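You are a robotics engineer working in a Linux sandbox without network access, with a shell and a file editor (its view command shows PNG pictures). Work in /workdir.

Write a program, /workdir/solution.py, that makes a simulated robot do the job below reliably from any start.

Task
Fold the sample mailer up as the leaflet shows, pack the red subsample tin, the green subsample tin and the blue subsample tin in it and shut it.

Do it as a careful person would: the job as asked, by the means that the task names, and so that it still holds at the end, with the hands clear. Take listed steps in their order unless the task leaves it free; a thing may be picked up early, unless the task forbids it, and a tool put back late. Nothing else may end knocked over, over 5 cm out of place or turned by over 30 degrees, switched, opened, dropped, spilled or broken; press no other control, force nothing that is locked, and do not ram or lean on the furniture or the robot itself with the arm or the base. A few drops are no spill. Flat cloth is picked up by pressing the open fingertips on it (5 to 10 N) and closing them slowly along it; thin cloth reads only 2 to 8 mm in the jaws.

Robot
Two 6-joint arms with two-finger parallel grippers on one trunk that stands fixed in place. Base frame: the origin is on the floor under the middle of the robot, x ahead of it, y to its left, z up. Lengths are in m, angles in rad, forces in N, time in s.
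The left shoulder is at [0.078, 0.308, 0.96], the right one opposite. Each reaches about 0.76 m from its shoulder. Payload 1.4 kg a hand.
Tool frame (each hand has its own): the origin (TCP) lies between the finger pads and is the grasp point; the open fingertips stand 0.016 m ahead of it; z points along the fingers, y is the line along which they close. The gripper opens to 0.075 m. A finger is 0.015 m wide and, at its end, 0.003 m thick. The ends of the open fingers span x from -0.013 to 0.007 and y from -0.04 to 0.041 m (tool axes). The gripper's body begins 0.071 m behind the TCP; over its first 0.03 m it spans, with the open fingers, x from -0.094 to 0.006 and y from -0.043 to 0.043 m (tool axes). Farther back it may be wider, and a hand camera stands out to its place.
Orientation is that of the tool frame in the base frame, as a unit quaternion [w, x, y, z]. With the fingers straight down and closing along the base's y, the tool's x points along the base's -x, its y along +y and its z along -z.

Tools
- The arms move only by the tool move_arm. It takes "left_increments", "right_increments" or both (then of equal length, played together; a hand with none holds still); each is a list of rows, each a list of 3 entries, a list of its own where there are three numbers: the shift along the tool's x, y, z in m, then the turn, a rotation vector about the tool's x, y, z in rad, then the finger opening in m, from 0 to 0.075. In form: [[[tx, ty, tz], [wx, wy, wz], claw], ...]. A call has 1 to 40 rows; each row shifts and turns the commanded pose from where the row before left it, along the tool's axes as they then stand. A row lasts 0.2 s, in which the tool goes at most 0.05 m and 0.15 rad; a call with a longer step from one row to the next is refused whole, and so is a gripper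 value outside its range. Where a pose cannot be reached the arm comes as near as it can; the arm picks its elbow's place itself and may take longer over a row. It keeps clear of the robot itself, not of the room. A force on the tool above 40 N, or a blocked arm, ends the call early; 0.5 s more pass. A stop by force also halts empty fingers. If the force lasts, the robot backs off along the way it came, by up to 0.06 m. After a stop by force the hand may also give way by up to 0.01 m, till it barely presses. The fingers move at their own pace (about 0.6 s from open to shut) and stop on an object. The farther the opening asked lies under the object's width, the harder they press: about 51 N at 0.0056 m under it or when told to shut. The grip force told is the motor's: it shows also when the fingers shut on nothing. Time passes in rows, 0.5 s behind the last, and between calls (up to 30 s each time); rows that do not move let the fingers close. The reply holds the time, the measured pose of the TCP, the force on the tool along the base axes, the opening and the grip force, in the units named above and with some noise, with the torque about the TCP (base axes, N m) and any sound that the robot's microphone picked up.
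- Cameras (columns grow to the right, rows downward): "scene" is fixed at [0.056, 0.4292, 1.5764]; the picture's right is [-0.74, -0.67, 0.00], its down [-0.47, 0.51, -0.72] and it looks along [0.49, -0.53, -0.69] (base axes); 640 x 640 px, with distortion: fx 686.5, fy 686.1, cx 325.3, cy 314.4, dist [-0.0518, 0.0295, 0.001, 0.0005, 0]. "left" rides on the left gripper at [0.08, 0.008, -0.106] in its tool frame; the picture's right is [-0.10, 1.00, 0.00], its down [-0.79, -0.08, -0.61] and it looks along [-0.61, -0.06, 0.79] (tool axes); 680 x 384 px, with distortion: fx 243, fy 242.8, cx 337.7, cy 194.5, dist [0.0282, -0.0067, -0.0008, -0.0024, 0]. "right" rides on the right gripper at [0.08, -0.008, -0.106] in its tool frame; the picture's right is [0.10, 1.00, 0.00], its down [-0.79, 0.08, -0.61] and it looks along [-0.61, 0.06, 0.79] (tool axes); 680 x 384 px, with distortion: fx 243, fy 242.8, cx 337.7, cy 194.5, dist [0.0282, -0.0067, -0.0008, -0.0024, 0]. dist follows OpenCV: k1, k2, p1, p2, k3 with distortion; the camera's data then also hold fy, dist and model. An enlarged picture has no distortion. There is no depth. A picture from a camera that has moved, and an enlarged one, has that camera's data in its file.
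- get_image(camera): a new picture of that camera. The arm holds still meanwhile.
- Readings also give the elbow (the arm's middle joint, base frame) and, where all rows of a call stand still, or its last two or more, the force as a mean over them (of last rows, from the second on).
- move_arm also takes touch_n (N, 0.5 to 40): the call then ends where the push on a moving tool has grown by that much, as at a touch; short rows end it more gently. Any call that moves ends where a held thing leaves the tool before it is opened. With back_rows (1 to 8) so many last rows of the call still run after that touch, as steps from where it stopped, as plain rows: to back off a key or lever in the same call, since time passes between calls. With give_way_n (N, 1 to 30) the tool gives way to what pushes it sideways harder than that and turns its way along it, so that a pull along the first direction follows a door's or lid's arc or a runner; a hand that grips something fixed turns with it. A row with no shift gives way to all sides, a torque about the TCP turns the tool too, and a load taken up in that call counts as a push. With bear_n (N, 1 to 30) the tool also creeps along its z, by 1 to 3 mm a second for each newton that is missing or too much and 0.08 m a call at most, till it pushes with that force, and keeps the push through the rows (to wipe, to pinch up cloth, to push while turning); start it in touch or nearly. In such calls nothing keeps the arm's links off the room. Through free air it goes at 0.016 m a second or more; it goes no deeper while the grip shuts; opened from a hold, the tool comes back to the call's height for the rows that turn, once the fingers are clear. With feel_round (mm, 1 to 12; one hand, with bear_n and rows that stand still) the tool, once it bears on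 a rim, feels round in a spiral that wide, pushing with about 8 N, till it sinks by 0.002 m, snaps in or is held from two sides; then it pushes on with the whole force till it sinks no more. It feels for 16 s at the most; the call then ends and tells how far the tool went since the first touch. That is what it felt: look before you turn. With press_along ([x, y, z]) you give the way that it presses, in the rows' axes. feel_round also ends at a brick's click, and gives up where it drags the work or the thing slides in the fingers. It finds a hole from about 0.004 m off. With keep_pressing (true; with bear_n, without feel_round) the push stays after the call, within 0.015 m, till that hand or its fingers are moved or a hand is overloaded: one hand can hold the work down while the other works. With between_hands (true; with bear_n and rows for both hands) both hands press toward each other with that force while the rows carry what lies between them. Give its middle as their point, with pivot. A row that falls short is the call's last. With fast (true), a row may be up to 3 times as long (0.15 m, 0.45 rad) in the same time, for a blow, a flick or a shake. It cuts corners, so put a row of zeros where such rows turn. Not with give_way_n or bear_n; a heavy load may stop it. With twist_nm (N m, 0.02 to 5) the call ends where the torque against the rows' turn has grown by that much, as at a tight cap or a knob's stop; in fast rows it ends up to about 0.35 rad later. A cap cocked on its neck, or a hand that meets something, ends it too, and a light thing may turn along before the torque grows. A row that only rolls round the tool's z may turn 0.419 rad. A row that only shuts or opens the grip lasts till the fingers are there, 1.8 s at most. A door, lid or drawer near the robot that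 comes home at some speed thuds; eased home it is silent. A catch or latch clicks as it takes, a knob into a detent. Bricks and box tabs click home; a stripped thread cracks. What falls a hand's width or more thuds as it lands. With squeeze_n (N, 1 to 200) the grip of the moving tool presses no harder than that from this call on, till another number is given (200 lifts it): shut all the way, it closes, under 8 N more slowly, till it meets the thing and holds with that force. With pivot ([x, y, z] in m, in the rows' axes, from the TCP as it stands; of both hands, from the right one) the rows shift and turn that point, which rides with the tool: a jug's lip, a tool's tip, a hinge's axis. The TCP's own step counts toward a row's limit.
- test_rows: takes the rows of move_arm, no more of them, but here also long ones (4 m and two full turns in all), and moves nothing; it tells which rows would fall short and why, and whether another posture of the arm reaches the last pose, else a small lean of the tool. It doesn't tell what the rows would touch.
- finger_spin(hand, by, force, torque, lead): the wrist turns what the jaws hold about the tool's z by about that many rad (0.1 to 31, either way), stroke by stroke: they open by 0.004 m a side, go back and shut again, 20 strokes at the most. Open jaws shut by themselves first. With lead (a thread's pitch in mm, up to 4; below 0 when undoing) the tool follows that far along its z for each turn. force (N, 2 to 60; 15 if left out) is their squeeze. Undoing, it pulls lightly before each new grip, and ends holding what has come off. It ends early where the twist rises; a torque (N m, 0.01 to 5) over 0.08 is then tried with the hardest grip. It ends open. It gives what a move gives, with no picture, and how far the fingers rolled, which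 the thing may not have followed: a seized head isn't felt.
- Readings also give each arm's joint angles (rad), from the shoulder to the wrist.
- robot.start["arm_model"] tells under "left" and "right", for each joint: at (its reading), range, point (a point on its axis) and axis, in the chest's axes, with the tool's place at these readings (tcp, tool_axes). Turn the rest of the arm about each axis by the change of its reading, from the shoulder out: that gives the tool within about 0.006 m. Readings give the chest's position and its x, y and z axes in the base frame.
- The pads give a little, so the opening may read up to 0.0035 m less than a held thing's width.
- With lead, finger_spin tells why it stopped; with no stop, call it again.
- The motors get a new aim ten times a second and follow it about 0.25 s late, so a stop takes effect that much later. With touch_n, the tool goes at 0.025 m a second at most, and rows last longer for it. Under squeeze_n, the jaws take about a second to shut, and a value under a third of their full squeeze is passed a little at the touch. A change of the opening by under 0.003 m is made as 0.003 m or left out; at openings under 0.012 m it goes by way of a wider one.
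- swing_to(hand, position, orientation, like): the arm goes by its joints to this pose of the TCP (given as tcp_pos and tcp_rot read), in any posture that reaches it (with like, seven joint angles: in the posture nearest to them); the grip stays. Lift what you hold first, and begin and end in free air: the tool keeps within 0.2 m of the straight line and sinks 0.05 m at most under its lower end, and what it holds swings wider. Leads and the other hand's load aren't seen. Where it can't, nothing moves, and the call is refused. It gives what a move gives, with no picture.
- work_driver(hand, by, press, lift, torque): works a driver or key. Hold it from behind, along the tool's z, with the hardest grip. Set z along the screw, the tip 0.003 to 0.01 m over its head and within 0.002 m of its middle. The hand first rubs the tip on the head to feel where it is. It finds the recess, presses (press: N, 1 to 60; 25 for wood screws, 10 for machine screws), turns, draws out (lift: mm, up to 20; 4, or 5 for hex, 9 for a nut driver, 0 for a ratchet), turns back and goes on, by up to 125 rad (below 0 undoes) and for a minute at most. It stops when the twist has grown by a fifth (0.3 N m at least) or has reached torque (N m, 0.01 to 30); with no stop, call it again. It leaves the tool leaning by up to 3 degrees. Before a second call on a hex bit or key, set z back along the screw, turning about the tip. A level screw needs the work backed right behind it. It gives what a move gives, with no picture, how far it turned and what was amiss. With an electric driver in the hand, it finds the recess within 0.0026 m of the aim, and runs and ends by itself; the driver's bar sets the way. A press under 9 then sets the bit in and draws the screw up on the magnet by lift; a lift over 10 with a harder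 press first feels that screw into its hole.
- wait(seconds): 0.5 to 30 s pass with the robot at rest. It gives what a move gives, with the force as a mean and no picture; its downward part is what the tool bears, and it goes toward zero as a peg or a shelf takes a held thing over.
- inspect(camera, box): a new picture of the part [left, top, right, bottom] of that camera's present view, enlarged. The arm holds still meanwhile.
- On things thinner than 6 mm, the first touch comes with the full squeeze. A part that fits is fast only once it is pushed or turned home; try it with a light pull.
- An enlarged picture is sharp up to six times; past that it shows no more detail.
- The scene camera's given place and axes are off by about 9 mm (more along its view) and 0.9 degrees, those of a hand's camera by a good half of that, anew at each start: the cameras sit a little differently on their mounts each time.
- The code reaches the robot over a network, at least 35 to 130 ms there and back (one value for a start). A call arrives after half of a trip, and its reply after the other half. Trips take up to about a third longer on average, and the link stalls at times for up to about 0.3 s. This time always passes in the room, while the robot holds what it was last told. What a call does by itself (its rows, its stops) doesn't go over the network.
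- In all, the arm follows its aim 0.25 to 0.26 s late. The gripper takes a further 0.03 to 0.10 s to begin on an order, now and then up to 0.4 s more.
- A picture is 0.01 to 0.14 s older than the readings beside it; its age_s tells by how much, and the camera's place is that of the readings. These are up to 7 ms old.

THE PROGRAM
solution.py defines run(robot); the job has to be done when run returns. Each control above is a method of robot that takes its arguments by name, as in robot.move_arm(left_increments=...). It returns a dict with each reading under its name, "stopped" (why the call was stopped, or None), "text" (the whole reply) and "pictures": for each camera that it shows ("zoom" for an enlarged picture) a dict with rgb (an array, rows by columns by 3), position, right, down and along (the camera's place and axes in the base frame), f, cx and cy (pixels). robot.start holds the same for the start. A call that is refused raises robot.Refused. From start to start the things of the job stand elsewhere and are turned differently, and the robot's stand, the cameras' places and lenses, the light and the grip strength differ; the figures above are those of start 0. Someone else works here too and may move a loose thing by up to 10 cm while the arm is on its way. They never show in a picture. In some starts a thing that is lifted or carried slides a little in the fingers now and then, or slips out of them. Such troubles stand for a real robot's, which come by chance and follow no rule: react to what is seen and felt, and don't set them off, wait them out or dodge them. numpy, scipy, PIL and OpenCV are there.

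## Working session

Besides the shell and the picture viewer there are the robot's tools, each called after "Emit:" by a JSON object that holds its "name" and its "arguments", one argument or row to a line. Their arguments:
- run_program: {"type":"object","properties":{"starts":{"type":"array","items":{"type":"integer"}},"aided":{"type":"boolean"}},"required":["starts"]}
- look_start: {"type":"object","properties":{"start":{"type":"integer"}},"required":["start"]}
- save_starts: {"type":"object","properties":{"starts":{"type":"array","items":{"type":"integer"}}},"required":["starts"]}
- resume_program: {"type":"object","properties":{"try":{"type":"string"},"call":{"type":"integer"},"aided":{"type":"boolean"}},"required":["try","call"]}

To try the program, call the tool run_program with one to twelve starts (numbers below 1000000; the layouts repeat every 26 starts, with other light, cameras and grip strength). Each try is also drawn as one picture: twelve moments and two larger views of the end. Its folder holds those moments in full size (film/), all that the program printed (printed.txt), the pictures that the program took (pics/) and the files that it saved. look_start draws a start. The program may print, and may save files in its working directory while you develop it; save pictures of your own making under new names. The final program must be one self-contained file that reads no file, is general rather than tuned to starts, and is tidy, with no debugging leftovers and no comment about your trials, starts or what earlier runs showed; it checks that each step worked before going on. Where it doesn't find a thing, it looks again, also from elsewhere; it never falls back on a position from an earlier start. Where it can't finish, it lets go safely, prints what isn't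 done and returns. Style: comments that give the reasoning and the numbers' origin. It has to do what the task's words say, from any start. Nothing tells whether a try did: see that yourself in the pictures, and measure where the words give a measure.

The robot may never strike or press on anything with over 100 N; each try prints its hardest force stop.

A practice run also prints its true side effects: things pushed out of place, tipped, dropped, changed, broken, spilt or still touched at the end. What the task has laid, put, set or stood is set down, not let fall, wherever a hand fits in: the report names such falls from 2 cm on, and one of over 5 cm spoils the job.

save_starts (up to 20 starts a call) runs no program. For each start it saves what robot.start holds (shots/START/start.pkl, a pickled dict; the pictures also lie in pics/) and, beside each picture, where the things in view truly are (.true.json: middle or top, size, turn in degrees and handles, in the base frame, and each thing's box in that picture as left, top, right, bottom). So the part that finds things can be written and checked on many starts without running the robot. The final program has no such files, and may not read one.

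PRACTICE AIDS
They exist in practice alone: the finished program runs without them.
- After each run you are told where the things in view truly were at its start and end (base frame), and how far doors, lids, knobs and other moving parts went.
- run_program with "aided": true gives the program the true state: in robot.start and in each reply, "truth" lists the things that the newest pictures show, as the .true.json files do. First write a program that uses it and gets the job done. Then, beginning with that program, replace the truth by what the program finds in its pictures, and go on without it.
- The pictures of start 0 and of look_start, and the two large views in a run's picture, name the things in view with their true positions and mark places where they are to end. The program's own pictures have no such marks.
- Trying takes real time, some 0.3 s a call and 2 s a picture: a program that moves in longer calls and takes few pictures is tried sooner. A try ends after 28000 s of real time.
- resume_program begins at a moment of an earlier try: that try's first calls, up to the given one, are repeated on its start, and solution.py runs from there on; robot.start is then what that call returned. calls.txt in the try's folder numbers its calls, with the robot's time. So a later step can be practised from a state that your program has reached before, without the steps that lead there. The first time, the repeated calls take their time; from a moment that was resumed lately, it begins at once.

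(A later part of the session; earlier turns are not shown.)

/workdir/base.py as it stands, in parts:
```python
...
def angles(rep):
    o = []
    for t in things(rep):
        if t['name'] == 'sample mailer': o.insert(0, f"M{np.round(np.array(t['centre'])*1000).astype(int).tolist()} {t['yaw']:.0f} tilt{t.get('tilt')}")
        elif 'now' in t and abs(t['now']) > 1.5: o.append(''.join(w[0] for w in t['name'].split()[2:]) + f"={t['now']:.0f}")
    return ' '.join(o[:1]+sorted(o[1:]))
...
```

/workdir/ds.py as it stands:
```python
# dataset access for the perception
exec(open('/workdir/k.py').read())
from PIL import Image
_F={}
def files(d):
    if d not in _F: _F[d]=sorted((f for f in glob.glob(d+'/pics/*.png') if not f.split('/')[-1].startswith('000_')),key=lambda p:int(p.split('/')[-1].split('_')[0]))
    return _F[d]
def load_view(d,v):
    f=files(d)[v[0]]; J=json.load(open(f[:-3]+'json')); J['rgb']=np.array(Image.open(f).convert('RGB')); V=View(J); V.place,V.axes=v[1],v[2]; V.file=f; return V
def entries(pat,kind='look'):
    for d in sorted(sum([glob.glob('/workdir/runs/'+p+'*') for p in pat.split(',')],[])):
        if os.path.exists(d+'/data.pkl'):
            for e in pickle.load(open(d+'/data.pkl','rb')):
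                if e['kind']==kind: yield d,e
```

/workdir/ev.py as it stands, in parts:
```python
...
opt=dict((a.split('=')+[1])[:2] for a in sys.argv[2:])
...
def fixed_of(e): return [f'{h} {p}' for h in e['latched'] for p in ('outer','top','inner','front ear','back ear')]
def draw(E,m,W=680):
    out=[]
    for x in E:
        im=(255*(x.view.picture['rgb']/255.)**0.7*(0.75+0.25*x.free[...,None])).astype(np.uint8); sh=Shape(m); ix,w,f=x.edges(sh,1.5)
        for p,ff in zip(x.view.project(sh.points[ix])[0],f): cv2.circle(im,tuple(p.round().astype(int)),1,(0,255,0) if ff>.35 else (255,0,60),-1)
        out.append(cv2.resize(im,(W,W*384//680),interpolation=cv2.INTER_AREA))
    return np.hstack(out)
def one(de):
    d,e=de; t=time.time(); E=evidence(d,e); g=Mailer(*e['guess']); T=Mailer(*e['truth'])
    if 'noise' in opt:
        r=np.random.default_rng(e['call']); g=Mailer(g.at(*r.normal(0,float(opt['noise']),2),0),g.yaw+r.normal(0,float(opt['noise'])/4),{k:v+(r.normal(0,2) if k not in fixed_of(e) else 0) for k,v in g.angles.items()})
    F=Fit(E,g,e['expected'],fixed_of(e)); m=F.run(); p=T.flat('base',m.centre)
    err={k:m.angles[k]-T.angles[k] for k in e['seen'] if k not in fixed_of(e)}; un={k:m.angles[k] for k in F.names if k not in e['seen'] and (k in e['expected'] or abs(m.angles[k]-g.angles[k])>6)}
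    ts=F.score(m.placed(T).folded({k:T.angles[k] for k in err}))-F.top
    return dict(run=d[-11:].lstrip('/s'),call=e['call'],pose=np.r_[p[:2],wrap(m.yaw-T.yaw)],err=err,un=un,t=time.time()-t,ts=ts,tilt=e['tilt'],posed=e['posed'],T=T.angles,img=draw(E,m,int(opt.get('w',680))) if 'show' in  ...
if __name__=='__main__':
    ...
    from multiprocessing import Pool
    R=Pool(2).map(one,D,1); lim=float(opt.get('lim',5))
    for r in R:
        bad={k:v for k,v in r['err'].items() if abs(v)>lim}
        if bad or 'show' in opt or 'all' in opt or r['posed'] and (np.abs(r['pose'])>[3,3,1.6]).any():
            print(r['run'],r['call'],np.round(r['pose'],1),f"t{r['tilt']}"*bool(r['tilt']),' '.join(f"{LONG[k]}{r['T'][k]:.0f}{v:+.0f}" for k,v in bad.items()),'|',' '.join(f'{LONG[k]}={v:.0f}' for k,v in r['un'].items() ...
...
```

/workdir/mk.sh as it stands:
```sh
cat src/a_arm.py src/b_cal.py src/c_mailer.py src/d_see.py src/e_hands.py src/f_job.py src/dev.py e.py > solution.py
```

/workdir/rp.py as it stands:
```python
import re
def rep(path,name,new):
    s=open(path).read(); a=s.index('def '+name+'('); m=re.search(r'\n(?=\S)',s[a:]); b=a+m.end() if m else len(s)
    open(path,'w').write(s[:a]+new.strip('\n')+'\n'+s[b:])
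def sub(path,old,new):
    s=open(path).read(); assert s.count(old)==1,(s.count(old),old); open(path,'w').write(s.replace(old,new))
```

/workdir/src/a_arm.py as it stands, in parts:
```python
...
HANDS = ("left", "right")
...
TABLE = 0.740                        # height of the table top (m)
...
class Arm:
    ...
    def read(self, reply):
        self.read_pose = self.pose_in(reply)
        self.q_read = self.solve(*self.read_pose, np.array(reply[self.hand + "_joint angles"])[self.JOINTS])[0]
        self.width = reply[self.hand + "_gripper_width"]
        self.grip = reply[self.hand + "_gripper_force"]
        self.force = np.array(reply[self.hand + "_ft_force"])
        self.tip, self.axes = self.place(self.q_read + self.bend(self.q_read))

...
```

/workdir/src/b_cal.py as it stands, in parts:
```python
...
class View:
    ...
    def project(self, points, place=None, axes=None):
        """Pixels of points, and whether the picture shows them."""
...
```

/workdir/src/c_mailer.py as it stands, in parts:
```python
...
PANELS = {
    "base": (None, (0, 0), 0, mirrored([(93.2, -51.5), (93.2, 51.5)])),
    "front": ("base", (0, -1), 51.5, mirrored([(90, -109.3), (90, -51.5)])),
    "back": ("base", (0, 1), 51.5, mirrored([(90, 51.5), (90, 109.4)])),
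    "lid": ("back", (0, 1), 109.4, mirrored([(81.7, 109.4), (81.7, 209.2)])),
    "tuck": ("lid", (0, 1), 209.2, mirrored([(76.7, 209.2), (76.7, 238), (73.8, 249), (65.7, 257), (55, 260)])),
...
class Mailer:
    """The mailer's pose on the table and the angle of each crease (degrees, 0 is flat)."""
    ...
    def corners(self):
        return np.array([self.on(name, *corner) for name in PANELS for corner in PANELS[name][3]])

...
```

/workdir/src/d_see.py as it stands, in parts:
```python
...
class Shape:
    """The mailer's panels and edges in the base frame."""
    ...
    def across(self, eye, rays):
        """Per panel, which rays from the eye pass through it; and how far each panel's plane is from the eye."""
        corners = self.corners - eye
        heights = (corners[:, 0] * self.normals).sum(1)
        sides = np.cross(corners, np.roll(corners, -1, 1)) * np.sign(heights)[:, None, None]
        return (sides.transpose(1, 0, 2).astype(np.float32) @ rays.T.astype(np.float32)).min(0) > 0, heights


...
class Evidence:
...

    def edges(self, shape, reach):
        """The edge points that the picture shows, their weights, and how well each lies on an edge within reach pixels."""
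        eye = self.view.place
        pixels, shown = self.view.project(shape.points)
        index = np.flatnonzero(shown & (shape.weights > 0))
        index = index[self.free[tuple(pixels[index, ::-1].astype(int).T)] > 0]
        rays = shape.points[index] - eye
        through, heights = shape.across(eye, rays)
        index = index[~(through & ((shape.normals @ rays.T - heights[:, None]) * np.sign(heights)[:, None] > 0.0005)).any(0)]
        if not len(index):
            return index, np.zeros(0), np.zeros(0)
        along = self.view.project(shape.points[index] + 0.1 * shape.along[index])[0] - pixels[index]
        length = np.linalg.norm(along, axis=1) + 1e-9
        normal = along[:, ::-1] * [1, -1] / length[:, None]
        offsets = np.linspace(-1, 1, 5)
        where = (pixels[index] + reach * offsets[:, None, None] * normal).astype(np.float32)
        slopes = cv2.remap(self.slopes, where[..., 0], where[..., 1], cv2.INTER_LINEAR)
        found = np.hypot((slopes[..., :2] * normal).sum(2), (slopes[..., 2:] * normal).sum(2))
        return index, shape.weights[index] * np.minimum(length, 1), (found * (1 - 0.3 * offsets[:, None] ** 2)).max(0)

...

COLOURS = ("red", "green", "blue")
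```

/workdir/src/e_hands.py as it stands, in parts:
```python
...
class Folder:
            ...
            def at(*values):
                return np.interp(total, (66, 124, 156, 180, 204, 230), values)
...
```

```bash
cd /workdir && cat src/e_hands.py
```

```text
# ---------------------------------------------------------------- folding
#
# Card springs back. Measured on this mailer, a crease that was bent to 38, 75, 108, 136 and 160
# degrees comes to rest at 13, 32, 54, 69 and 84, and some 9 degrees further if it was held there for
# five seconds. So every fold is overbent. A long crease takes up to 0.25 N m while the whole mailer
# slides under 0.2 N, so one hand always holds it down. The hands' leans and spins in the tables
# below lie midway in the corridors where they clear the card, the table and each other.

def jaw_line(axes, way):
    """The direction from the middle of the jaws to the finger that lies more to this way."""
    return axes[:, 1] * np.sign(axes[:, 1] @ way)


def fork(mailer, axes, depth, push, u, opening):
    """The aim that has the near one of two open fingers depth mm under the front wall's edge."""
    tip = mailer.on("front", u, -109.3, -1.4) + depth / 1000 * axes[:, 2]
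    lowest = TABLE - 0.001 + 0.006 * abs(axes[2, 0]) + 0.0025 * abs(axes[2, 1])     # grazing the table
    tip -= axes[:, 2] * max(0, lowest - tip[2]) / -axes[2, 2]
    return Aim(tip + jaw_line(axes, mailer.axes[:, 1]) * opening / 2, axes, opening, push)


def astride(mailer, side, point, lean_u, lean_v, opening, finger, push=(0, 0, 0)):
    """The aim that has the outer (1) or inner (-1) finger at a point of a side flap."""
    axes = mailer.hand(0, side * lean_u, lean_v)
    return Aim(point - finger * jaw_line(axes, side * mailer.axes[:, 0]) * opening / 2, axes, opening, push)


# The middles of the flat blank's outer panels (mm).
PRESS_SPOTS = [(0, -80), (0, 232)] + mirrored([(113, -78), (182, 0), (113, 78), (104, 165)])


class Folder:
    """The two hands' moves on the mailer. Each starts and ends where the hands can see it."""

    def __init__(self, robot):
        self.robot, self.rig = robot, Rig(robot)
        self.arms = self.rig.arms
        self.home = Mailer([0.40, -0.03, TABLE], -90)   # where the mailer is to stand
        self.mailer = None                              # how it was last seen
        self.edge = None                                # x of the table's front edge
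        self.holder = None                              # the hand that holds it down
        self.latched = set()

    # -- looking and holding

    def station(self, hand):
        """Where a hand waits: out of the way, with the whole mailer beside the fingers in its picture."""
        side, square = self.arms[hand].side, Mailer(self.home.centre, -90)
        return Aim(square.at(side * 255, -70, 185), square.hand(-side * 10, side * 10, -5), 0.02)

    def stand_back(self, *hands):
        goals = {hand: self.station(hand) for hand in hands
                 if np.linalg.norm(self.arms[hand].aim.tip - self.station(hand).tip) > 0.002}
        if goals:
            self.rig.travel(goals, hold=1)

    def look(self, expected=(), stay=()):
        """Measure the mailer anew. The angles just worked on are sought widely about the expected ones."""
        self.stand_back(*(hand for hand in HANDS if hand != self.holder and hand not in stay))
        guess = self.mailer.folded(dict(expected))
        views = [Sight(self.robot, arm, guess.corners()).view for arm in self.arms.values()]
        self.mailer = self.measure(views, guess, dict(expected))
        return self.mailer

    def press_down(self, u, v, lean_u, lean_v, opening, force, expected=()):
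        """Pin the flat card to the table with the left fingertips."""
        mailer, axes = self.mailer, self.mailer.hand(-90, lean_u, lean_v)
        touch = Aim(mailer.at(u, v, 2.8 + 6 * abs(axes[2, 0]) + 2.5 * abs(axes[2, 1])), axes, opening)
        if not self.holder:
            self.rig.travel({"left": touch.shifted(0.06 * UP)})
        elif np.linalg.norm(self.arms["left"].aim.tip - touch.tip) > 0.008:
            self.lift_holder(touch.shifted(0.035 * UP), step=0.01)
        else:
            return mailer
        self.rig.move({"left": touch.shifted(0.007 * UP)}, step=0.008)
        self.rig.settle("left")
        self.rig.move({"left": [touch, touch.but(push=-force * UP)]}, step=0.005)
        self.holder = "left"
        return self.look(expected)

    def lift_holder(self, *path, step=0.02):
        hand, self.holder = self.holder, None
        eased = self.arms[hand].aim.but(push=(0, 0, 0))
        self.rig.move({hand: [eased, eased.shifted(0.007 * UP), *path]}, step=step)

    def hold_wall(self, hand, upright=88):
        """Pinch the front wall, stand it up, draw the mailer home and press the wall on the table."""
        if self.holder == hand:
            return self.mailer
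        if self.holder:
            self.let_go()
        side, mailer = self.arms[hand].side, self.mailer

        def pinch(angle, opening=0.0, force=0, height=39, place=mailer):
            axes = rot(place.axes[:, 0], 90 - angle) @ place.hand(side * 90, side * 38)
            return Aim(place.folded({"front": angle}).on("front", side * 56, -51.5 - height), axes, opening, -force * UP)

        # Leaning by over 28 degrees, the hand would come close to the robot's shelf.
        angle = max(mailer.angles["front"], 62)
        astride_it = pinch(angle, 0.044).but(tip=pinch(mailer.angles["front"], height=48).tip)
        self.rig.travel({hand: astride_it.drawn_back(0.05)})
        self.rig.move({hand: astride_it.drawn_back(0.02)}, step=0.015)
        self.rig.settle(hand)
        self.rig.move({hand: astride_it.drawn_back(-0.012)}, step=0.008)
        self.rig.settle(hand)
        self.rig.move({hand: [pinch(angle, 0.02), pinch(angle)]}, hold=4, squeeze_n=200)
        self.holder = hand
        if np.linalg.norm(mailer.centre - self.home.centre) > 0.008 or abs(mailer.yaw - self.home.yaw) > 3:
            self.rig.move({hand: pinch(angle, place=self.home)}, step=0.01, swing=0.04)
            self.mailer = mailer.placed(self.home)
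        self.rig.move({hand: [pinch(to, force=force, place=self.mailer) for to, force in
                              ((angle, 4), ((angle + upright) / 2, 8), (upright, 10), (upright, 18))]}, swing=0.06)
        return self.look({"front": upright})

    def let_go(self):
        hand, self.holder = self.holder, None
        eased = self.arms[hand].aim.but(push=(0, 0, 0))
        opened = eased.but(opening=0.028)
        self.rig.move({hand: eased})
        self.rig.move({hand: opened}, hold=1)
        self.rig.move({hand: [opened.shifted(0.05 * UP),
                              opened.shifted(self.mailer.axes @ [0.12 * self.arms[hand].side, -0.03, 0.07])]})
        if self.latched:
            self.look()
        else:       # the wall springs outward and pushes the mailer back off the outer finger
            self.mailer = Mailer(self.mailer.at(0, 18, 0), self.mailer.yaw, self.mailer.angles)
            self.look({"front": 60})

    def back_off(self):
        """After a mishap, take all load off, open the fingers and draw both hands out the way they point."""
        self.holder = None
        for hand, arm in self.arms.items():
            if np.linalg.norm(arm.tip - self.station(hand).tip) > 0.02:
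                here = Aim(arm.tip, arm.axes, min(max(arm.width + 0.012, 0.025), 0.075))
                for aim in (here, here.drawn_back(0.025), here.drawn_back(0.06)):
                    try:
                        self.rig.move({hand: aim}, hold=1, squeeze_n=200)
                    except Trouble:
                        pass

    # -- the flat blank

    def slide(self, goal):
        """Press both hands on the blank and take it as far toward a pose as one stroke can.

        Fingertips grip card little better than the table does. The blank follows them by some
        85 percent, and turns only if they are far apart and each on a small panel.
        """
        mailer = self.mailer

        def way(hand, spot, share):
            arm, aims = self.arms[hand], []
            for part in np.linspace(0, share, 6):
                tip = mailer.toward(goal, part).at(*spot, 3.5)
                lean = np.interp(np.linalg.norm((tip - arm.foot)[:2]), (0.42, 0.62), (0, 34))
                aims.append(Aim(tip, rot("x", arm.side * 10) @ arm.leaning_back(tip, lean), 0))
            return aims

        def can_go(hand, aims):
            lifted = [aim.shifted(0.04 * UP) for aim in (aims[0], aims[-1])]
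            return (min(aim.tip[0] for aim in aims) > max(self.edge + 0.03, 0.29)
                    and self.arms[hand].reaches([lifted[0], *aims[::5], lifted[1]], 0.1))

        def gap(pair):
            return min(left.tip[1] - right.tip[1] for left, right in zip(*pair))

        for share in (1, 0.7, 0.5, 0.35, 0.2):
            ways = [[aims for aims in (way(hand, spot, share) for spot in PRESS_SPOTS) if can_go(hand, aims)]
                    for hand in HANDS]
            pair = max(itertools.product(*ways), key=gap, default=None)
            if pair and gap(pair) > 0.19:
                break
        else:
            raise Trouble("the blank lies out of reach")
        ways = dict(zip(HANDS, pair))
        self.rig.travel({hand: aims[0].shifted(0.04 * UP) for hand, aims in ways.items()})
        self.rig.move({hand: [aims[0].shifted(0.008 * UP), aims[0], aims[0].but(push=-8 * UP)]
                       for hand, aims in ways.items()}, step=0.008)
        self.rig.move({hand: [aim.but(push=-8 * UP + 3 * unit(drag + 1e-9)) for aim, drag in
                              zip(aims, np.gradient([aim.tip for aim in aims], axis=0))]
                       for hand, aims in ways.items()}, step=0.012)
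        self.rig.move({hand: [aims[-1], aims[-1].shifted(0.04 * UP)] for hand, aims in ways.items()})
        self.mailer = mailer.toward(goal, 0.85 * share)
        self.look()

    def pry(self, hand, heel, way, spin, span, top, late_force):
        """Stand a flat flap's edge off the table, so that a finger fits under it.

        One finger pins the card beside the crease, the other bears on the flap's cut
        edge, and the hand tips back over the first.
        """
        mailer = self.mailer
        way, upright = mailer.axes @ [*way, 0.0], mailer.hand(spin)
        toe, wide = np.sign(upright[:, 1] @ way), span + 8

        def aim(lean, force=0, z=2.8, span=span, opening=wide):
            axes = rot(np.cross(way, UP), lean) @ upright
            tip = mailer.at(*heel, z + 2.5 * max(0, sin(lean))) + toe * span / 2000 * axes[:, 1]
            return Aim(tip, axes, opening / 1000, -force * UP)

        level = -2.3    # the outer finger stands on the table, a card's thickness lower
        self.rig.travel({hand: aim(level, z=50, span=wide)})
        self.rig.move({hand: aim(level, z=12, span=wide)})
        self.rig.settle(hand)
        self.rig.move({hand: [aim(level, span=wide), aim(level, 14, span=wide)]}, step=0.005)
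        self.rig.move({hand: aim(level, 14, opening=0)}, hold=5, squeeze_n=12)
        self.rig.move({hand: [aim(20, 16, span=span - 4, opening=0),
                              aim(top, late_force, span=span - 4, opening=0)]}, swing=0.05)
        self.rig.move({hand: aim(top, late_force, span=span - 4)}, hold=3, squeeze_n=200)
        self.rig.move({hand: [aim(top, z=3, span=wide), aim(top / 2, z=30, span=wide), aim(0, z=60, span=wide)]})

    def pry_side(self, hand):
        side = self.arms[hand].side
        self.pry(hand, (side * 157, -24), (side, 0), 0, 58, 38, 11)
        self.look({f"{hand} inner": 12})

    def pry_front(self):
        self.pry("right", (35, -42), (0, -1), 90, 67, 22, 18)
        self.look({"front": 7})

    def crack_back(self):
        """Pin the back wall and lift the base by its front wall, which leaves the back wall at 30 degrees."""
        mailer = self.press_down(-45, 85, -22, 0, 0.03, 20)
        across, back = mailer.axes[:, 0], mailer.axes[:, 1]
        axes, hinge = mailer.hand(90, 8, -25), mailer.at(0, 51.5, 1.4)

        def lift(angle, front, effort=1):
            tilted, tilt = mailer.folded({"front": front}), rot(across, -angle)
            tilted.frames["base"] = tilt @ mailer.axes, hinge + tilt @ (mailer.at(0, 0, 1.4) - hinge)
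            edge = tilted.on("front", 65, -109.3)
            inward = unit(mailer.at(65, 51.5, 0) - edge)
            push = np.interp(angle, (25, 60), (2.5, 0.8)) * inward + np.interp(angle, (10, 30), (2.2, 1.2)) * np.cross(across, inward)
            return fork(tilted, axes, 16, effort * push, 65, 0.04)

        front = mailer.angles["front"]
        under = lift(0, front, 0)
        before = under.shifted(-0.012 * back)
        self.rig.travel({"right": before.shifted(0.05 * UP)})
        self.rig.move({"right": before.shifted(0.006 * UP)})
        self.rig.settle("right")
        self.rig.move({"right": [before, under, under.but(push=2.5 * back)]}, step=0.004)
        self.rig.move({"right": [lift(0, angle) for angle in (front + 4, max(front + 5, 15), max(front + 6, 22))]}, step=0.006)
        self.rig.move({"right": [lift(angle, 22) for angle in (3, 10, 20, 30, 40, 50, 60, 72)]}, step=0.01)
        out = lift(30, front, 0)
        self.rig.move({"right": [lift(72, 20, 0), lift(50, 15, 0), out, out.shifted(-0.025 * back),
                                 out.shifted(0.05 * UP - 0.025 * back)]}, step=0.02)
        self.stand_back("right")
        # Bent like this, the blank would lie as well on its lid: the left hand puts the base down.
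        self.press_down(-38, 24, -22, 0, 0.036, 22, {"back": 26, "front": 10})

    # -- front and back wall

    def raise_front(self):
        """Hook a finger under the front wall and swing it to 104 degrees; it comes to rest at 50."""
        mailer = self.press_down(-38, 24, -22, 0, 0.036, 22)
        back, first, opening = mailer.axes[:, 1], mailer.angles["front"], 0.026

        def swing(angle, effort=1):
            bent = mailer.folded({"front": angle})
            room = bent.on("front", 40, -109.3)[0] - 0.235      # between the hand's camera and the robot's shelf
            axes = mailer.hand(90, np.interp(angle, (40, 90), (12, 28)), -np.interp(room, (0.04, 0.085), (20, 40)))
            push = effort * bent.frame("front")[0] @ [0, np.interp(angle, (20, 50), (1.5, 0)),
                                                      np.interp(angle, (first, first + 10, first + 40), (1.5, 3.5, 3.2))]
            at_edge = fork(bent, axes, np.interp(angle, (10, 50), (8, 10)), push, 40, opening)
            on_face = Aim(bent.on("front", 40, -99.5, -1.4) + jaw_line(axes, back) * opening / 2, axes, opening, push)
            return at_edge.toward(on_face, np.interp(angle, (40, 55), (0, 1)))

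        under = swing(first, 0)
        before = under.shifted(-0.014 * back)
        self.rig.travel({"right": before.shifted(0.07 * UP)})
        self.rig.move({"right": before.shifted(0.006 * UP)})
        self.rig.settle("right")
        self.rig.move({"right": [before, under, under.but(push=1.5 * back)]}, step=0.004)
        if self.rig.crank("right", swing, first, 50) > 40:
            self.rig.crank("right", swing, 50, 104, lead=16)
< truncated lines 278-375 >
...94
        else:
            table = (45, 80, 45, -32), (70, 80, 43, -28), (110, 80, 42, -26), (138, 80, 38, -30)

        def push(angle, force=1.6, gap=0.0):
            bent, (angles, *columns) = mailer.folded({name: angle}), zip(*table)
            spin, lean_u, lean_v = (np.interp(angle, angles, column) for column in columns)
            aim = touching(bent, name, side * 122, 73.5 if wall == "back" else -73.5,
                           mailer.hand(side * spin, side * lean_u, lean_v), force)
            return aim.shifted(-gap * bent.normal(name))

        near = push(first, 0, 0.009)
        self.rig.travel({hand: near.shifted(0.07 * outward + 0.02 * UP)})
        self.rig.move({hand: [near.shifted(0.04 * outward + 0.01 * UP), near]})
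        self.rig.crank(hand, push, first, top, lead=20, most=2.5)
        self.robot.wait(seconds=6)
        out = push(top - 62, 0)
        self.rig.move({hand: [push(top - 25, 0), push(top - 45, 0), out, out.shifted(0.04 * outward),
                              out.shifted(0.08 * outward + 0.05 * UP)]}, step=0.02)
        self.look({name: 0.57 * top})

    def raise_side(self, hand):
        """Hook a finger under a side flap and stand it up; it comes to rest at 47 degrees."""
        mailer, side = self.hold_wall(OTHER[hand]), self.arms[hand].side
        outer, top, inner = (f"{hand} {part}" for part in ("outer", "top", "inner"))
        first, outward = max(mailer.angles[outer], 0), side * mailer.axes[:, 0]
        tipped = mailer.rolled(hand) - mailer.angles[outer]

        def swing(angle, effort=1):
            bent = mailer.folded({outer: angle, top: np.interp(angle - first, (0, 25), (0, 8 * effort)),
                                  inner: np.interp(angle - first, (0, 4, 25), (tipped, tipped + 10, 18 + 7 * effort))})
            push = effort * bent.frame(inner)[0] @ [-side * np.interp(angle, (8, 25), (0.8, -0.3)), 0, 1.2]
            edge = bent.on(inner, side * 213.7, -18, -1.4)
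            under = edge + min(0.012, (edge[2] - TABLE - 0.003) / cos(48)) * mailer.hand(0, side * 48)[:, 2]
            on_face = astride(mailer, side, bent.on(inner, side * 197, -18, -1.4), 48,
                              np.interp(angle, (30, 80), (0, -35)), 0.044, 1, push)
            return astride(mailer, side, under, 48, 0, 0.044, 1, push).toward(on_face, np.interp(angle, (10, 28), (0, 1)))

        under = swing(first, 0)
        before = under.shifted(0.022 * outward)
        self.rig.travel({hand: before.shifted(0.04 * UP)})
        self.rig.move({hand: before.shifted(0.005 * UP)})
        self.rig.settle(hand)
        self.rig.move({hand: [before, under]}, step=0.006)
        self.rig.crank(hand, swing, first, max(28, first + 4), lead=7, most=2)
        self.rig.crank(hand, swing, max(28, first + 4), 92, lead=14, most=2)
        self.robot.wait(seconds=3)
        self.rig.move({hand: [swing(75, 0.5), swing(58, 0), swing(42, 0), swing(42, 0).drawn_back(0.035)]}, step=0.015)
        self.look({outer: 47, top: 3, inner: 16})

    def roll_side(self, hand):
        """Roll the inner wall over the ears into the box, then lever its tab into the slot."""
        mailer, side = self.hold_wall(OTHER[hand]), self.arms[hand].side
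        outer, top, inner = (f"{hand} {part}" for part in ("outer", "top", "inner"))

        def roll(total, gap=0):
            # Pushed close to its crease, the inner wall takes the other two panels along before it bends.
            def at(*values):
                return np.interp(total, (66, 124, 156, 180, 204, 230), values)
            wall, rim = at(47, 92, 92, 91, 90, 89), at(3, 9, 36, 56, 76, 82)
            bent = mailer.folded({outer: wall, top: rim, inner: total - wall - rim})
            push = bent.frame(inner)[0] @ [side * at(0, 0.3, 1.6, 2, 2, 1.4), 0, at(0, 1.5, 3.8, 3.8, 3.6, 2.2)]
            point = bent.on(inner, side * at(170, 170, 170, 171, 173, 186), -18, -1.4 - gap) + 0.002 * UP
            return astride(mailer, side, point, at(48, 44, 28, 18, 16, 8), at(-10, -35, -31, -29, -29, -27),
                           at(0.04, 0.04, 0.04, 0.04, 0.04, 0.038), -1, push)

        self.rig.travel({hand: roll(66, 16).drawn_back(0.05)})
        self.rig.move({hand: [roll(66, 16), roll(66, 6)]}, step=0.015)
        for first, last in ((66, 124), (124, 160), (160, 204), (204, 230)):
            self.rig.crank(hand, roll, first, last, lead=24, most=3)
        if self.look({outer: 89, top: 82, inner: 59}, stay=HANDS).angles[outer] > 75:
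            self.latch(hand)
        upright = astride(self.mailer, side, self.mailer.at(side * 103.6, -18, 47), 0, -27, 0.0275, 1)
        self.rig.move({hand: self.arms[hand].aim.but(opening=0.026, push=(0, 0, 0))}, hold=2, squeeze_n=200)
        self.rig.move({hand: [upright, upright.shifted(0.035 * UP), upright.shifted(mailer.axes @ [side * 0.08, -0.02, 0.06])]}, step=0.02)
        self.look({outer: 90, top: 83, inner: 97} if hand in self.latched else {outer: 70, top: 45, inner: 45})

    def latch(self, hand):
        """Clamp the doubled side wall (85.1 to 94.6 mm from the middle, 61 high) and roll it inward till it clicks."""
        mailer, side, clicks = self.mailer, self.arms[hand].side, self.rig.clicks

        def deep(z, opening):
            return astride(mailer, side, mailer.at(side * 94.6, -18, z), 0, -27, opening, 1)

        def rolled(lean):
            depth = (14 + 9.5 * sin(lean)) / cos(lean)
            width = 9.5 * cos(lean) + depth * sin(lean)
            return astride(mailer, side, mailer.at(side * 85.1, -18, 61 - depth), -lean, -27, width / 1000, -1, -8 * UP).but(opening=0)

        self.rig.move({hand: [deep(36, 0.028), deep(35, 0.016), deep(35, 0.0095).but(opening=0)]}, step=0.002, swing=0.05, hold=3)
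        self.rig.move({hand: deep(35, 0.0095).but(opening=0.013)}, hold=1)
        self.rig.move({hand: deep(47, 0.0095).but(opening=0.013)}, step=0.005)
        self.rig.settle(hand)
        self.rig.move({hand: deep(47, 0.0095).but(opening=0)}, hold=6, squeeze_n=30)
        for lean in (14, 19, 24):
            self.rig.move({hand: rolled(lean)}, swing=0.04)
            if self.rig.clicks > clicks:
                self.latched.add(hand)
                return

    # -- the lid

    def bend_lid_back(self, hand):
        """Bend the lid backward, out of the wrists' way."""
        mailer, side = self.hold_wall(OTHER[hand]), self.arms[hand].side

        def push(angle, force=3, gap=0):
            bent = mailer.folded({"lid": -angle})
            axes = mailer.hand(side * 90, side * 32, np.interp(angle, (0, 55), (-38, -20)))
            return Aim(bent.on("lid", side * 52, 184.4, 3.9 + gap), axes, 0, -force * bent.normal("lid"))

        first = -mailer.angles["lid"]
        before = push(min(first, 0), 0, 40).shifted(0.04 * side * mailer.axes[:, 0])
        self.rig.travel({hand: before})
        self.rig.move({hand: push(first, 0, 8)})
        self.rig.crank(hand, push, first, 56, lead=18, most=2)
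        self.rig.move({hand: [push(35, 0), push(10, 0), before]})
        self.look({"lid": -18})

    def crack_wing(self, hand):
        """Pinch a wing and turn it about its crease; it comes to rest at 50 degrees."""
        mailer, side, name = self.hold_wall(OTHER[hand], 90), self.arms[hand].side, f"{hand} wing"

        def pinch(angle, lid, opening=0.0, depth=12):
            bent = mailer.folded({name: angle, "lid": lid})
            z, x = (bent.frame(name)[0] @ way for way in ([-side * cos(20), -sin(20), 0], [side * sin(20), -cos(20), 0]))
            return Aim(bent.on(name, side * (81.7 + depth), 167.4), np.c_[x, np.cross(z, x), z], opening)

        first, lid = max(mailer.angles[name], 6), max(mailer.angles["lid"], -14)
        round_it = pinch(first, lid, 0.045)
        self.rig.travel({hand: round_it.drawn_back(0.06).shifted(0.02 * UP)})
        self.rig.move({hand: [round_it.drawn_back(0.06), round_it]})
        self.rig.jaws(hand, 0.012, 2)
        self.rig.jaws(hand, 0, 4, squeeze_n=200)
        self.rig.move({hand: [pinch(angle, np.interp(angle, (first, 50), (lid, -4)))
                              for angle in np.linspace(first, 98, 7)[1:]]}, swing=0.08)
        self.robot.wait(seconds=4)
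        self.rig.move({hand: [pinch(80, -4), pinch(62, -4)]})
        self.rig.jaws(hand, 0.04, 2)
        self.rig.move({hand: pinch(62, -4, 0.04).drawn_back(0.06)})
        self.rig.travel({hand: pinch(15, -10, 0.056, 75)})
        self.look({name: 52, "lid": mailer.angles["lid"]})

    def fold_wing(self, hand):
        """Push a wing on round, then clamp it against the lid, so that it rests just inside square."""
        mailer, side, name = self.hold_wall(OTHER[hand], 90), self.arms[hand].side, f"{hand} wing"
        first, lid = mailer.angles[name], mailer.angles["lid"]
        axes = rot(mailer.axes[:, 0], -8) @ rot(UP, -side * 12) @ mailer.hand(side * 90, side * 68)
        back = jaw_line(axes, mailer.axes[:, 1])

        def push(angle, effort=1, gap=0):
            bent = mailer.folded({name: angle, "lid": lid + effort * np.interp(angle, (first, first + 15, max(90, first + 20), 120), (0, 4, 0, -4))})
            point = bent.on(name, side * np.interp(angle, (60, 120), (113.7, 117.7)), 165.4,
                            -1.4 - gap - np.interp(angle, (0, 90), (5, 0)))
            force = effort * np.interp(angle, (first, first + 25), (0.5, 2))
            return Aim(point + 0.028 * back, axes, 0.056, force * bent.normal(name))

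        def clamp(depth, opening):
            corner = mailer.on("lid", side * 83, 167.4, -2)
            return Aim(corner + (axes[:, 2] * depth - back * opening / 2) / 1000, axes, opening / 1000)

        near = push(first, 0, 8)
        self.rig.travel({hand: near.drawn_back(0.045).shifted(0.02 * UP)})
        self.rig.move({hand: [near.drawn_back(0.045), near]})
        for start, end in ((first, 95), (95, 128)):
            self.rig.crank(hand, push, start, end, lead=22, most=2.5)
        self.rig.move({hand: [clamp(36, 44), clamp(45, 36), clamp(48, 29)]}, step=0.005, hold=1)
        self.robot.wait(seconds=6)
        self.rig.move({hand: [clamp(45, 44), clamp(25, 58), clamp(-10, 62), clamp(-50, 62)]}, step=0.012)
        self.look({name: 96, "lid": lid})

    def crack_tuck(self, hand):
        """Pinch the tuck flap and turn it about its crease; it comes to rest at 50 degrees."""
        mailer, side = self.hold_wall(OTHER[hand], 90), self.arms[hand].side
        first, lid = mailer.angles["tuck"], mailer.angles["lid"]

        def pinch(angle, lid, opening=0.0, askew=0):
            axes = rot(mailer.axes[:, 0], angle + lid + askew) @ mailer.hand(side * 90, side * 50)
            return Aim(mailer.folded({"tuck": angle, "lid": lid}).on("tuck", side * 45, 231.2), axes, opening)

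        askew = max(0, 6 - first - lid)     # the hand cannot lean as far back as the lid does
        round_it = pinch(first, lid, 0.056, askew)
        self.rig.travel({hand: round_it.drawn_back(0.065).shifted(0.03 * side * mailer.axes[:, 0])})
        self.rig.move({hand: [round_it.drawn_back(0.065), round_it]})
        self.rig.move({hand: pinch(first + askew, lid, 0.012)})
        self.rig.jaws(hand, 0, 4, squeeze_n=200)
        self.rig.move({hand: [pinch(angle, min(lid, 76 - angle)) for angle in np.linspace(first + askew, 96, 7)[1:]]}, swing=0.08)
        self.robot.wait(seconds=4)
        self.rig.move({hand: [pinch(76, lid), pinch(54, lid)]})
        self.rig.jaws(hand, 0.04, 2)
        self.rig.move({hand: pinch(54, lid, 0.04).drawn_back(0.07)})
        self.look({"tuck": 50, "lid": lid})

    def shut(self):
        """Bend the tuck flap down, swing the lid over with it into the front wall, and press it home."""
        if self.holder:
            self.let_go()
        mailer = self.mailer
        across, back = mailer.axes[:, 0], mailer.axes[:, 1]

        def on_tuck(lid, tuck, lean, opening, force=0.0, gap=0, tilt=0.0):
            axes = rot(across, lean) @ mailer.hand(90, 20)
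            point = mailer.folded({"lid": lid, "tuck": tuck}).on("tuck", 12, 240.2, -1.4 - gap)
            return Aim(point + jaw_line(axes, back) * opening / 2, axes, opening, -force * rot(across, tilt) @ UP)

        def bend(tuck):
            # The lid stays about upright, so that the push goes down through it and does not shift the box.
            lid = np.interp(tuck, (first, first + 18, max(90, first + 20), 105, 125), (mailer.angles["lid"], -5, -1, 1, 4))
            return on_tuck(lid, tuck, np.interp(tuck, (first, 90), (14, 3)), 0.046, np.interp(tuck, (first, 100), (0.3, 3.8)))

        def fence(u, gap, force=0.0, z=36):
            axes = rot(UP, np.interp(u, (60, 120), (0, 15))) @ mailer.hand(0, -58)
            return Aim(mailer.at(-u, 58.9 + gap, z), axes, 0, -force * back)

        def on_lid(lid, lean, opening, force):
            axes = rot(across, lean) @ mailer.hand(90, 20)
            point = mailer.folded({"lid": lid}).on("lid", 12, 179.4, -1.4)
            return Aim(point - jaw_line(axes, back) * opening / 2, axes, opening, -force * UP)

        first = mailer.angles["tuck"]
        near = on_tuck(mailer.angles["lid"], first, 14, 0.046, gap=8)
        self.rig.travel({"right": near.shifted(0.025 * UP + 0.15 * across - 0.02 * back)})
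        self.rig.move({"right": [near.shifted(0.025 * UP), near]})
        self.rig.settle("right")
        self.rig.follow("right", [bend(tuck) for tuck in (65, 80, 90, 100, 108, 116, 120) if tuck > first + 5],
                        most=2.5, within=0.003, step=0.006)
        # Under 105 degrees the flap would land on the front wall instead of behind it.
        if self.look({"lid": 3, "tuck": 114}, stay=["right"]).angles["tuck"] < 105:
            raise Trouble("the tuck flap did not bend far enough")
        # The swing pushes the light box backward: the left hand stands behind it.
        way_in = [fence(150, 12, z=70), fence(110, 12, z=50), fence(60, 8, z=40), fence(12, 7)]
        self.rig.travel({"left": way_in[0]})
        self.rig.move({"left": way_in[1:]})
        self.rig.move({"left": [fence(12, 0), fence(12, 0, 0.8)]}, step=0.003)
        for lids in ((12, 20), (27, 34), (42, 50), (57, 62), (69,)):
            self.rig.move({"right": [on_tuck(lid, 120, max(2, lid - 30), 0.039, 4.2, tilt=0.8 * lid) for lid in lids],
                           "left": fence(12, 0, np.interp(lids[-1], (30, 60), (0.8, 2)))}, step=0.005)
        self.rig.move({"right": [on_lid(71, 25, 0.042, 2), on_lid(73, 12, 0.045, 2), on_lid(75, 5, 0.048, 2)],
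                       "left": [fence(12, 0, 0.5), fence(12, 6)]}, step=0.006)
        self.rig.move({"left": way_in[-2::-1]})
        self.rig.move({"right": [on_lid(80, 5, 0.048, 3), on_lid(90, 5, 0.048, 5), on_lid(92, 5, 0.048, 8)]}, step=0.005)
        self.robot.wait(seconds=12)
        eased = on_lid(90, 5, 0.048, 0)
        self.rig.move({"right": [eased, eased.shifted(0.01 * UP), eased.shifted(0.06 * UP)]}, step=0.01)
        self.look({"lid": 90, "tuck": 90})
```

```bash
cd /workdir && timeout 570 python3 ev.py 114_start14 show=189,296,393 && echo ok
```

```text
114_start14 189 [-1.2 -0.1  0. ]  row0+18 |  ts-27
114_start14 296 [-0.7  0.1 -0.2]  fw87-23 |  ts-19
114_start14 393 [ 0.1 -1.   0. ]  lwt98-15 liw41+15 lbe89-6 |  ts-33
3 pose [-0.6 -0.3 -0.1] [0.6 0.5 0.1] time 2.8
fw-0.5±18 bw-0.9±2 l-1.4±3 tf+0.8±1 rfe+2.0±3 rbe-0.2±1 row+0.1±14 rwt+0.5±1 riw+0.0±0 rlw-1.9±3 lfe-2.4±4 lbe-5.8±6 low+1.5±2 lwt-15.0±15 liw+7.2±14 llw-1.7±2
ok
```

View /workdir/v/m.png

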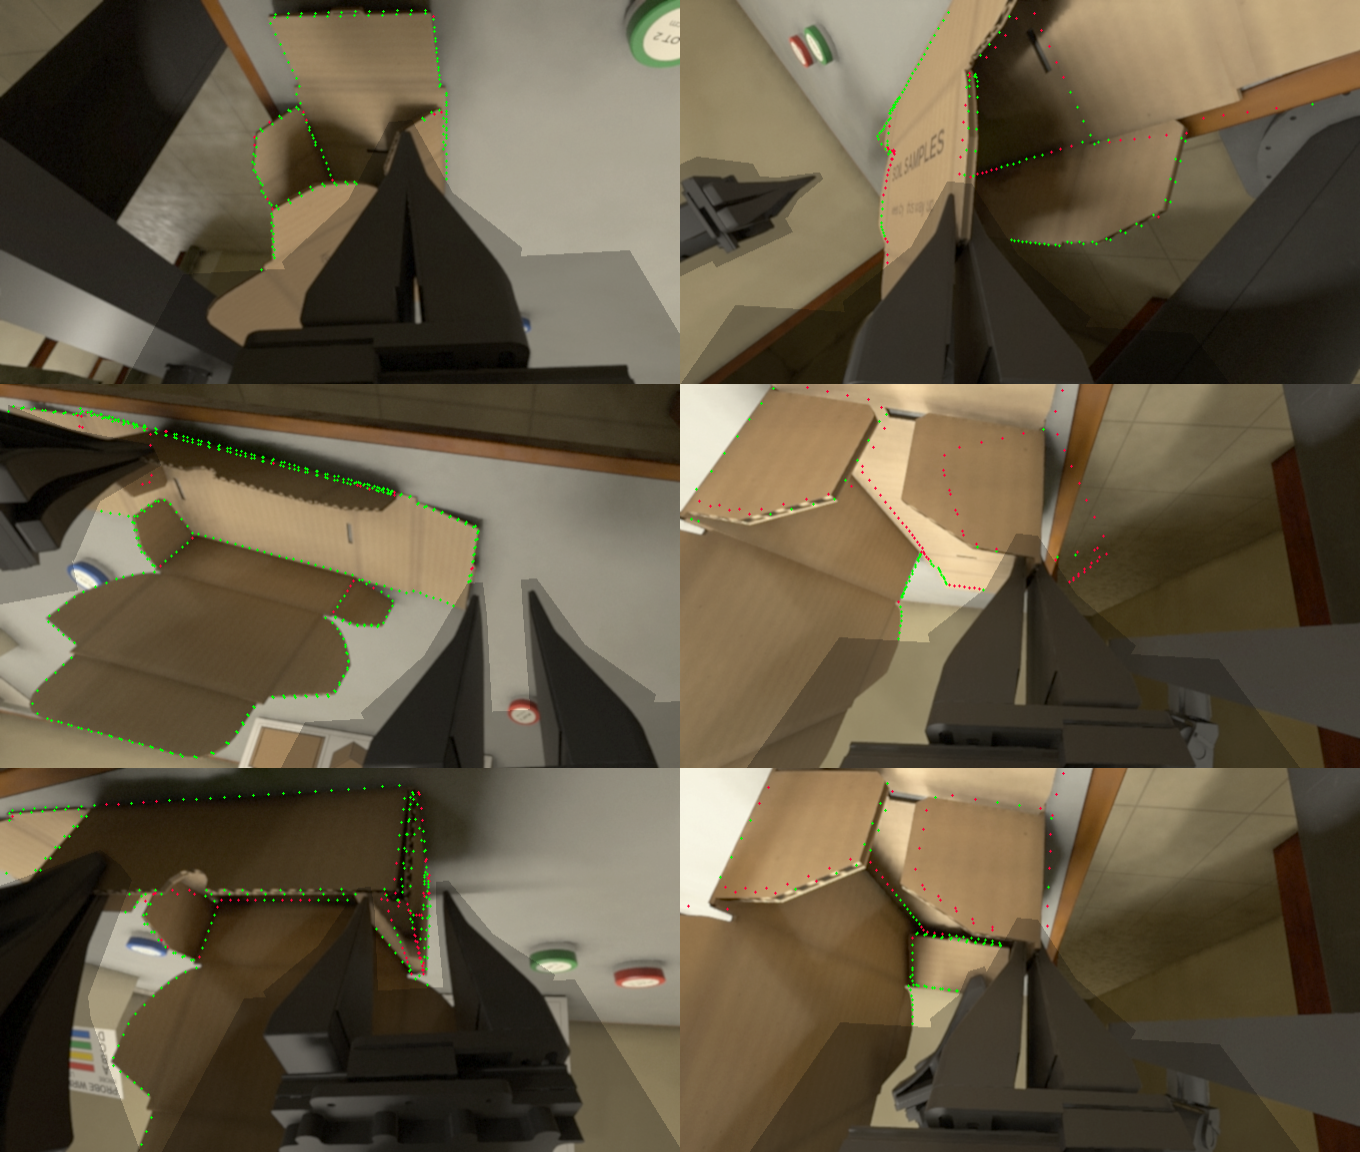

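```bash
cd /workdir && cat > /tmp/p.py <<'EOF'
exec(open('/workdir/rp.py').read())
f='src/d_see.py'
s=open(f).read()
a=s.index("    def edges(self, shape, reach):"); b=s.index("COLOURS =")
s=s[:a]+'''    def edges(self, shape, reach, eye):
        """The edge points that the picture shows, their weights, and how well each lies on an edge within reach pixels."""
        pixels, shown = self.view.project(shape.points, eye)
        index = np.flatnonzero(shown & (shape.weights > 0))
        index = index[self.free[tuple(pixels[index, ::-1].astype(int).T)] > 0]
        rays = shape.points[index] - eye
        through, heights = shape.across(eye, rays)
        index = index[~(through & ((shape.normals @ rays.T - heights[:, None]) * np.sign(heights)[:, None] > 0.0005)).any(0)]
        if not len(index):
            return index, np.zeros(0), np.zeros(0)
        pixels = pixels[index].astype(np.float32)
        along = (10 * (self.view.project(shape.points[index] + 0.1 * shape.along[index], eye)[0] - pixels)).astype(np.float32)
        length = np.linalg.norm(along, axis=1) + 1e-3
        normal = np.c_[along[:, 1], -along[:, 0]] / length[:, None]
        # What is near the camera shows a millimetre's error as more pixels.
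        reach = reach * np.maximum(1, self.view.picture["f"] / 1500 / np.linalg.norm(shape.points[index] - eye, axis=1), dtype=np.float32)
        offsets = np.linspace(-1, 1, 5, dtype=np.float32)[:, None]
        where = pixels + (reach * offsets)[..., None] * normal
        slopes = cv2.remap(self.slopes, where[..., 0], where[..., 1], cv2.INTER_LINEAR)
        found = np.hypot((slopes[..., :2] * normal).sum(2), (slopes[..., 2:] * normal).sum(2))
        # Edges that fall on the same line of the picture share their weight.
        crowd = 1
        for way in (along / length[:, None] ** 2, normal / (reach + 1.5)[:, None]):
            crowd = crowd * np.maximum(0, 1 - np.abs(pixels @ way.T - (pixels * way).sum(1)))
        return index, shape.weights[index] * np.minimum(length / 8, 1) / crowd.sum(1), (found * (1 - 0.3 * offsets ** 2)).max(0)

    def score(self, shape, reach, slip):
        """How well a shape explains the picture, if the camera truly lies slip (mm) from where it is reckoned."""
        eye = self.view.place + slip / 1000
        _, weights, found = self.edges(shape, reach, eye)
        return 0.15 * self.card @ shape.across(eye, self.rays)[0].any(0) + 2.2 * weights @ (found - 0.35) - slip @ slip / 2


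# Turning a panel while the next one out keeps its bearing.
COUPLES = [("back", "lid"), ("lid", "tuck")] + [(f"{hand} {a}", f"{hand} {b}") for hand in HANDS
                                               for a, b in (("outer", "top"), ("outer", "inner"), ("top", "inner"))]


class Fit:
    """The search for the pose and angles that explain the pictures best."""

    def __init__(self, evidence, guess, expected, fixed):
        self.evidence, self.guess, self.best, self.expected = evidence, guess, guess, expected
        self.names = [name for name in PANELS if name != "base" and name not in fixed]
        self.slips = np.zeros((len(evidence), 3))
        self.reach, self.top = None, None

    def score(self, mailer):
        shape = Shape(mailer)
        total = sum(evidence.score(shape, self.reach, slip) for evidence, slip in zip(self.evidence, self.slips))
        for name in self.names:     # a crease that was left alone has seldom moved by more than a few degrees
            weight, spread = (1.5, 12) if name in self.expected else (3, 5)
            total -= weight * math.log1p(((mailer.angles[name] - self.guess.angles[name]) / spread) ** 2)
        return total - 3000 * max(0, TABLE - 0.001 - shape.corners[..., 2].min())

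    def changed(self, change, size):
        """The best so far, changed in u, v (mm), yaw or creases (degrees)."""
        best, by = self.best, {name: size * share for name, share in change.items()}
        return Mailer(best.at(by.get("u", 0), by.get("v", 0), 0), best.yaw + by.get("yaw", 0),
                      {name: angle + by.get(name, 0) for name, angle in best.angles.items()})

    def consider(self, mailers):
        scores = [self.score(mailer) for mailer in mailers]
        better = max(scores) > self.top
        if better:
            self.top, self.best = max(scores), mailers[int(np.argmax(scores))]
        return better

    def within(self, reach):
        """Go on with edges counting within so many pixels, and let each camera slip to where it fits best."""
        self.reach, shape = reach, Shape(self.best)
        for evidence, slip in zip(self.evidence, self.slips):
            for size in (1.5, 1.5, 0.7) * (reach < 5):
                slip[:] = max(slip + size * np.r_[np.zeros((1, 3)), np.eye(3), -np.eye(3)],
                              key=lambda slip: evidence.score(shape, reach, slip))
        self.top = self.score(self.best)

    def climb(self, changes, sizes):
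        for size in sizes:
            moving = changes
            for _ in range(8):
                moving = [change for change in moving if self.consider([self.changed(change, size), self.changed(change, -size)])]
                if len(changes) < 6 and moving:
                    moving = changes

    def scan(self, change, span, step):
        self.consider([self.changed(change, size) for size in np.arange(-span, span + 1, step)])

    def run(self):
        pose = [{"u": 1}, {"v": 1}, {"yaw": 0.5}]
        folds = [{name: 1} for name in self.names] + [{a: 1, b: -1} for a, b in COUPLES if {a, b} <= set(self.names)]
        worked = [change for change in folds if set(change) <= set(self.expected)]
        self.within(5)
        self.climb(pose, (12, 6))
        for change in worked:
            self.scan(change, 60, 4)
        self.climb(pose, (6, 3))
        self.climb(folds, (4,))
        self.within(3)
        self.climb(pose, (2,))
        for change in folds:
            self.scan(change, *((90, 3) if change in worked else (48, 4)))
        self.within(2)
        self.climb(pose + folds, (2, 2))
        self.within(1.5)
        self.climb(pose + folds, (1, 1, 0.5))
        return self.best


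'''+s[b:]
open(f,'w').write(s)
sub('ev.py','def draw(E,m,W=680):\n    out=[]\n    for x in E:','def draw(E,m,W,slips):\n    out=[]\n    for x,sl in zip(E,slips):\n        eye=x.view.place+sl/1000')
sub('ev.py','x.edges(sh,1.5)','x.edges(sh,1.5,eye)')
sub('ev.py','x.view.project(sh.points[ix])','x.view.project(sh.points[ix],eye)')
sub('ev.py',"int(opt.get('w',680)))","int(opt.get('w',680)),F.slips)")
sub('ev.py',"lim=float(opt.get('lim',5))","lim=float(opt.get('lim',7))")
sub('ev.py',"[3,3,1.6]","[4,4,1.6]")
EOF
python3 /tmp/p.py && timeout 570 python3 ev.py 114,113
```

```text
113_start15 460 [ -1.7 -16.8   7.3]  lwt70+56 low89+26 liw90-29 lbe89-11 |  ts-63
113_start15 471 [-1.3 -6.8 11.4]  lwt64+8 liw116-24 fw88-7 |  ts-55
114_start14 48 [-4.5 -1.8 -0.1]   |  ts-231
114_start14 189 [-3.2 -0.1  0. ]  row0+16 |  ts-65
114_start14 393 [ 0.1 -0.5 -0.2]  lwt98-12 liw41+13 |  ts-49
114_start14 497 [ 3. -0.  0.]  rwt80-12 riw51+9 |  ts-39
114_start15 250 [ 9.   0.  -0.2]   | rbe=14 ts-125
114_start15 395 [ 1.2  1.7 -0.1]  lwt60+16 liw75-16 llw22-22 |  ts-42
114_start15 415 [ 1.7  0.2 -0.2]  liw73-17 | low=50 lwt=54 ts-57
58 pose [ 0.3 -0.1  0.3] [2.1 2.7 1.8] time 3.8
fw-0.4±2 bw+0.0±2 l+0.0±2 tf+0.0±2 rfe-0.5±2 rbe+0.1±2 row+0.1±2 rwt-0.4±2 riw-0.5±2 rlw+0.0±2 lfe+0.0±3 lbe+0.5±5 low+0.5±2 lwt+0.2±7 liw-0.1±15 llw+0.0±3
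```

```bash
cd /workdir && timeout 570 python3 ev.py 113_start15,114_start15 show=460,250,395 w=600 && echo ok
```

```text
113_start15 460 [ -1.7 -16.8   7.3]  lwt70+56 low89+26 liw90-29 lbe89-11 |  ts-63
114_start15 250 [ 9.   0.  -0.2]   | rbe=14 ts-125
114_start15 395 [ 1.2  1.7 -0.1]  lwt60+16 liw75-16 llw22-22 |  ts-42
3 pose [ 2.8 -5.   2.3] [4.5 8.3 3.5] time 4.5
fw-0.5±1 bw+2.0±3 l+0.0±0 tf-2.5±2 rfe-0.0±2 rbe-1.5±2 row-0.3±1 rwt+0.0±0 lfe-4.3±6 lbe-7.0±11 low+1.1±21 lwt+15.5±48 liw-16.1±26 llw-6.3±19
ok
```

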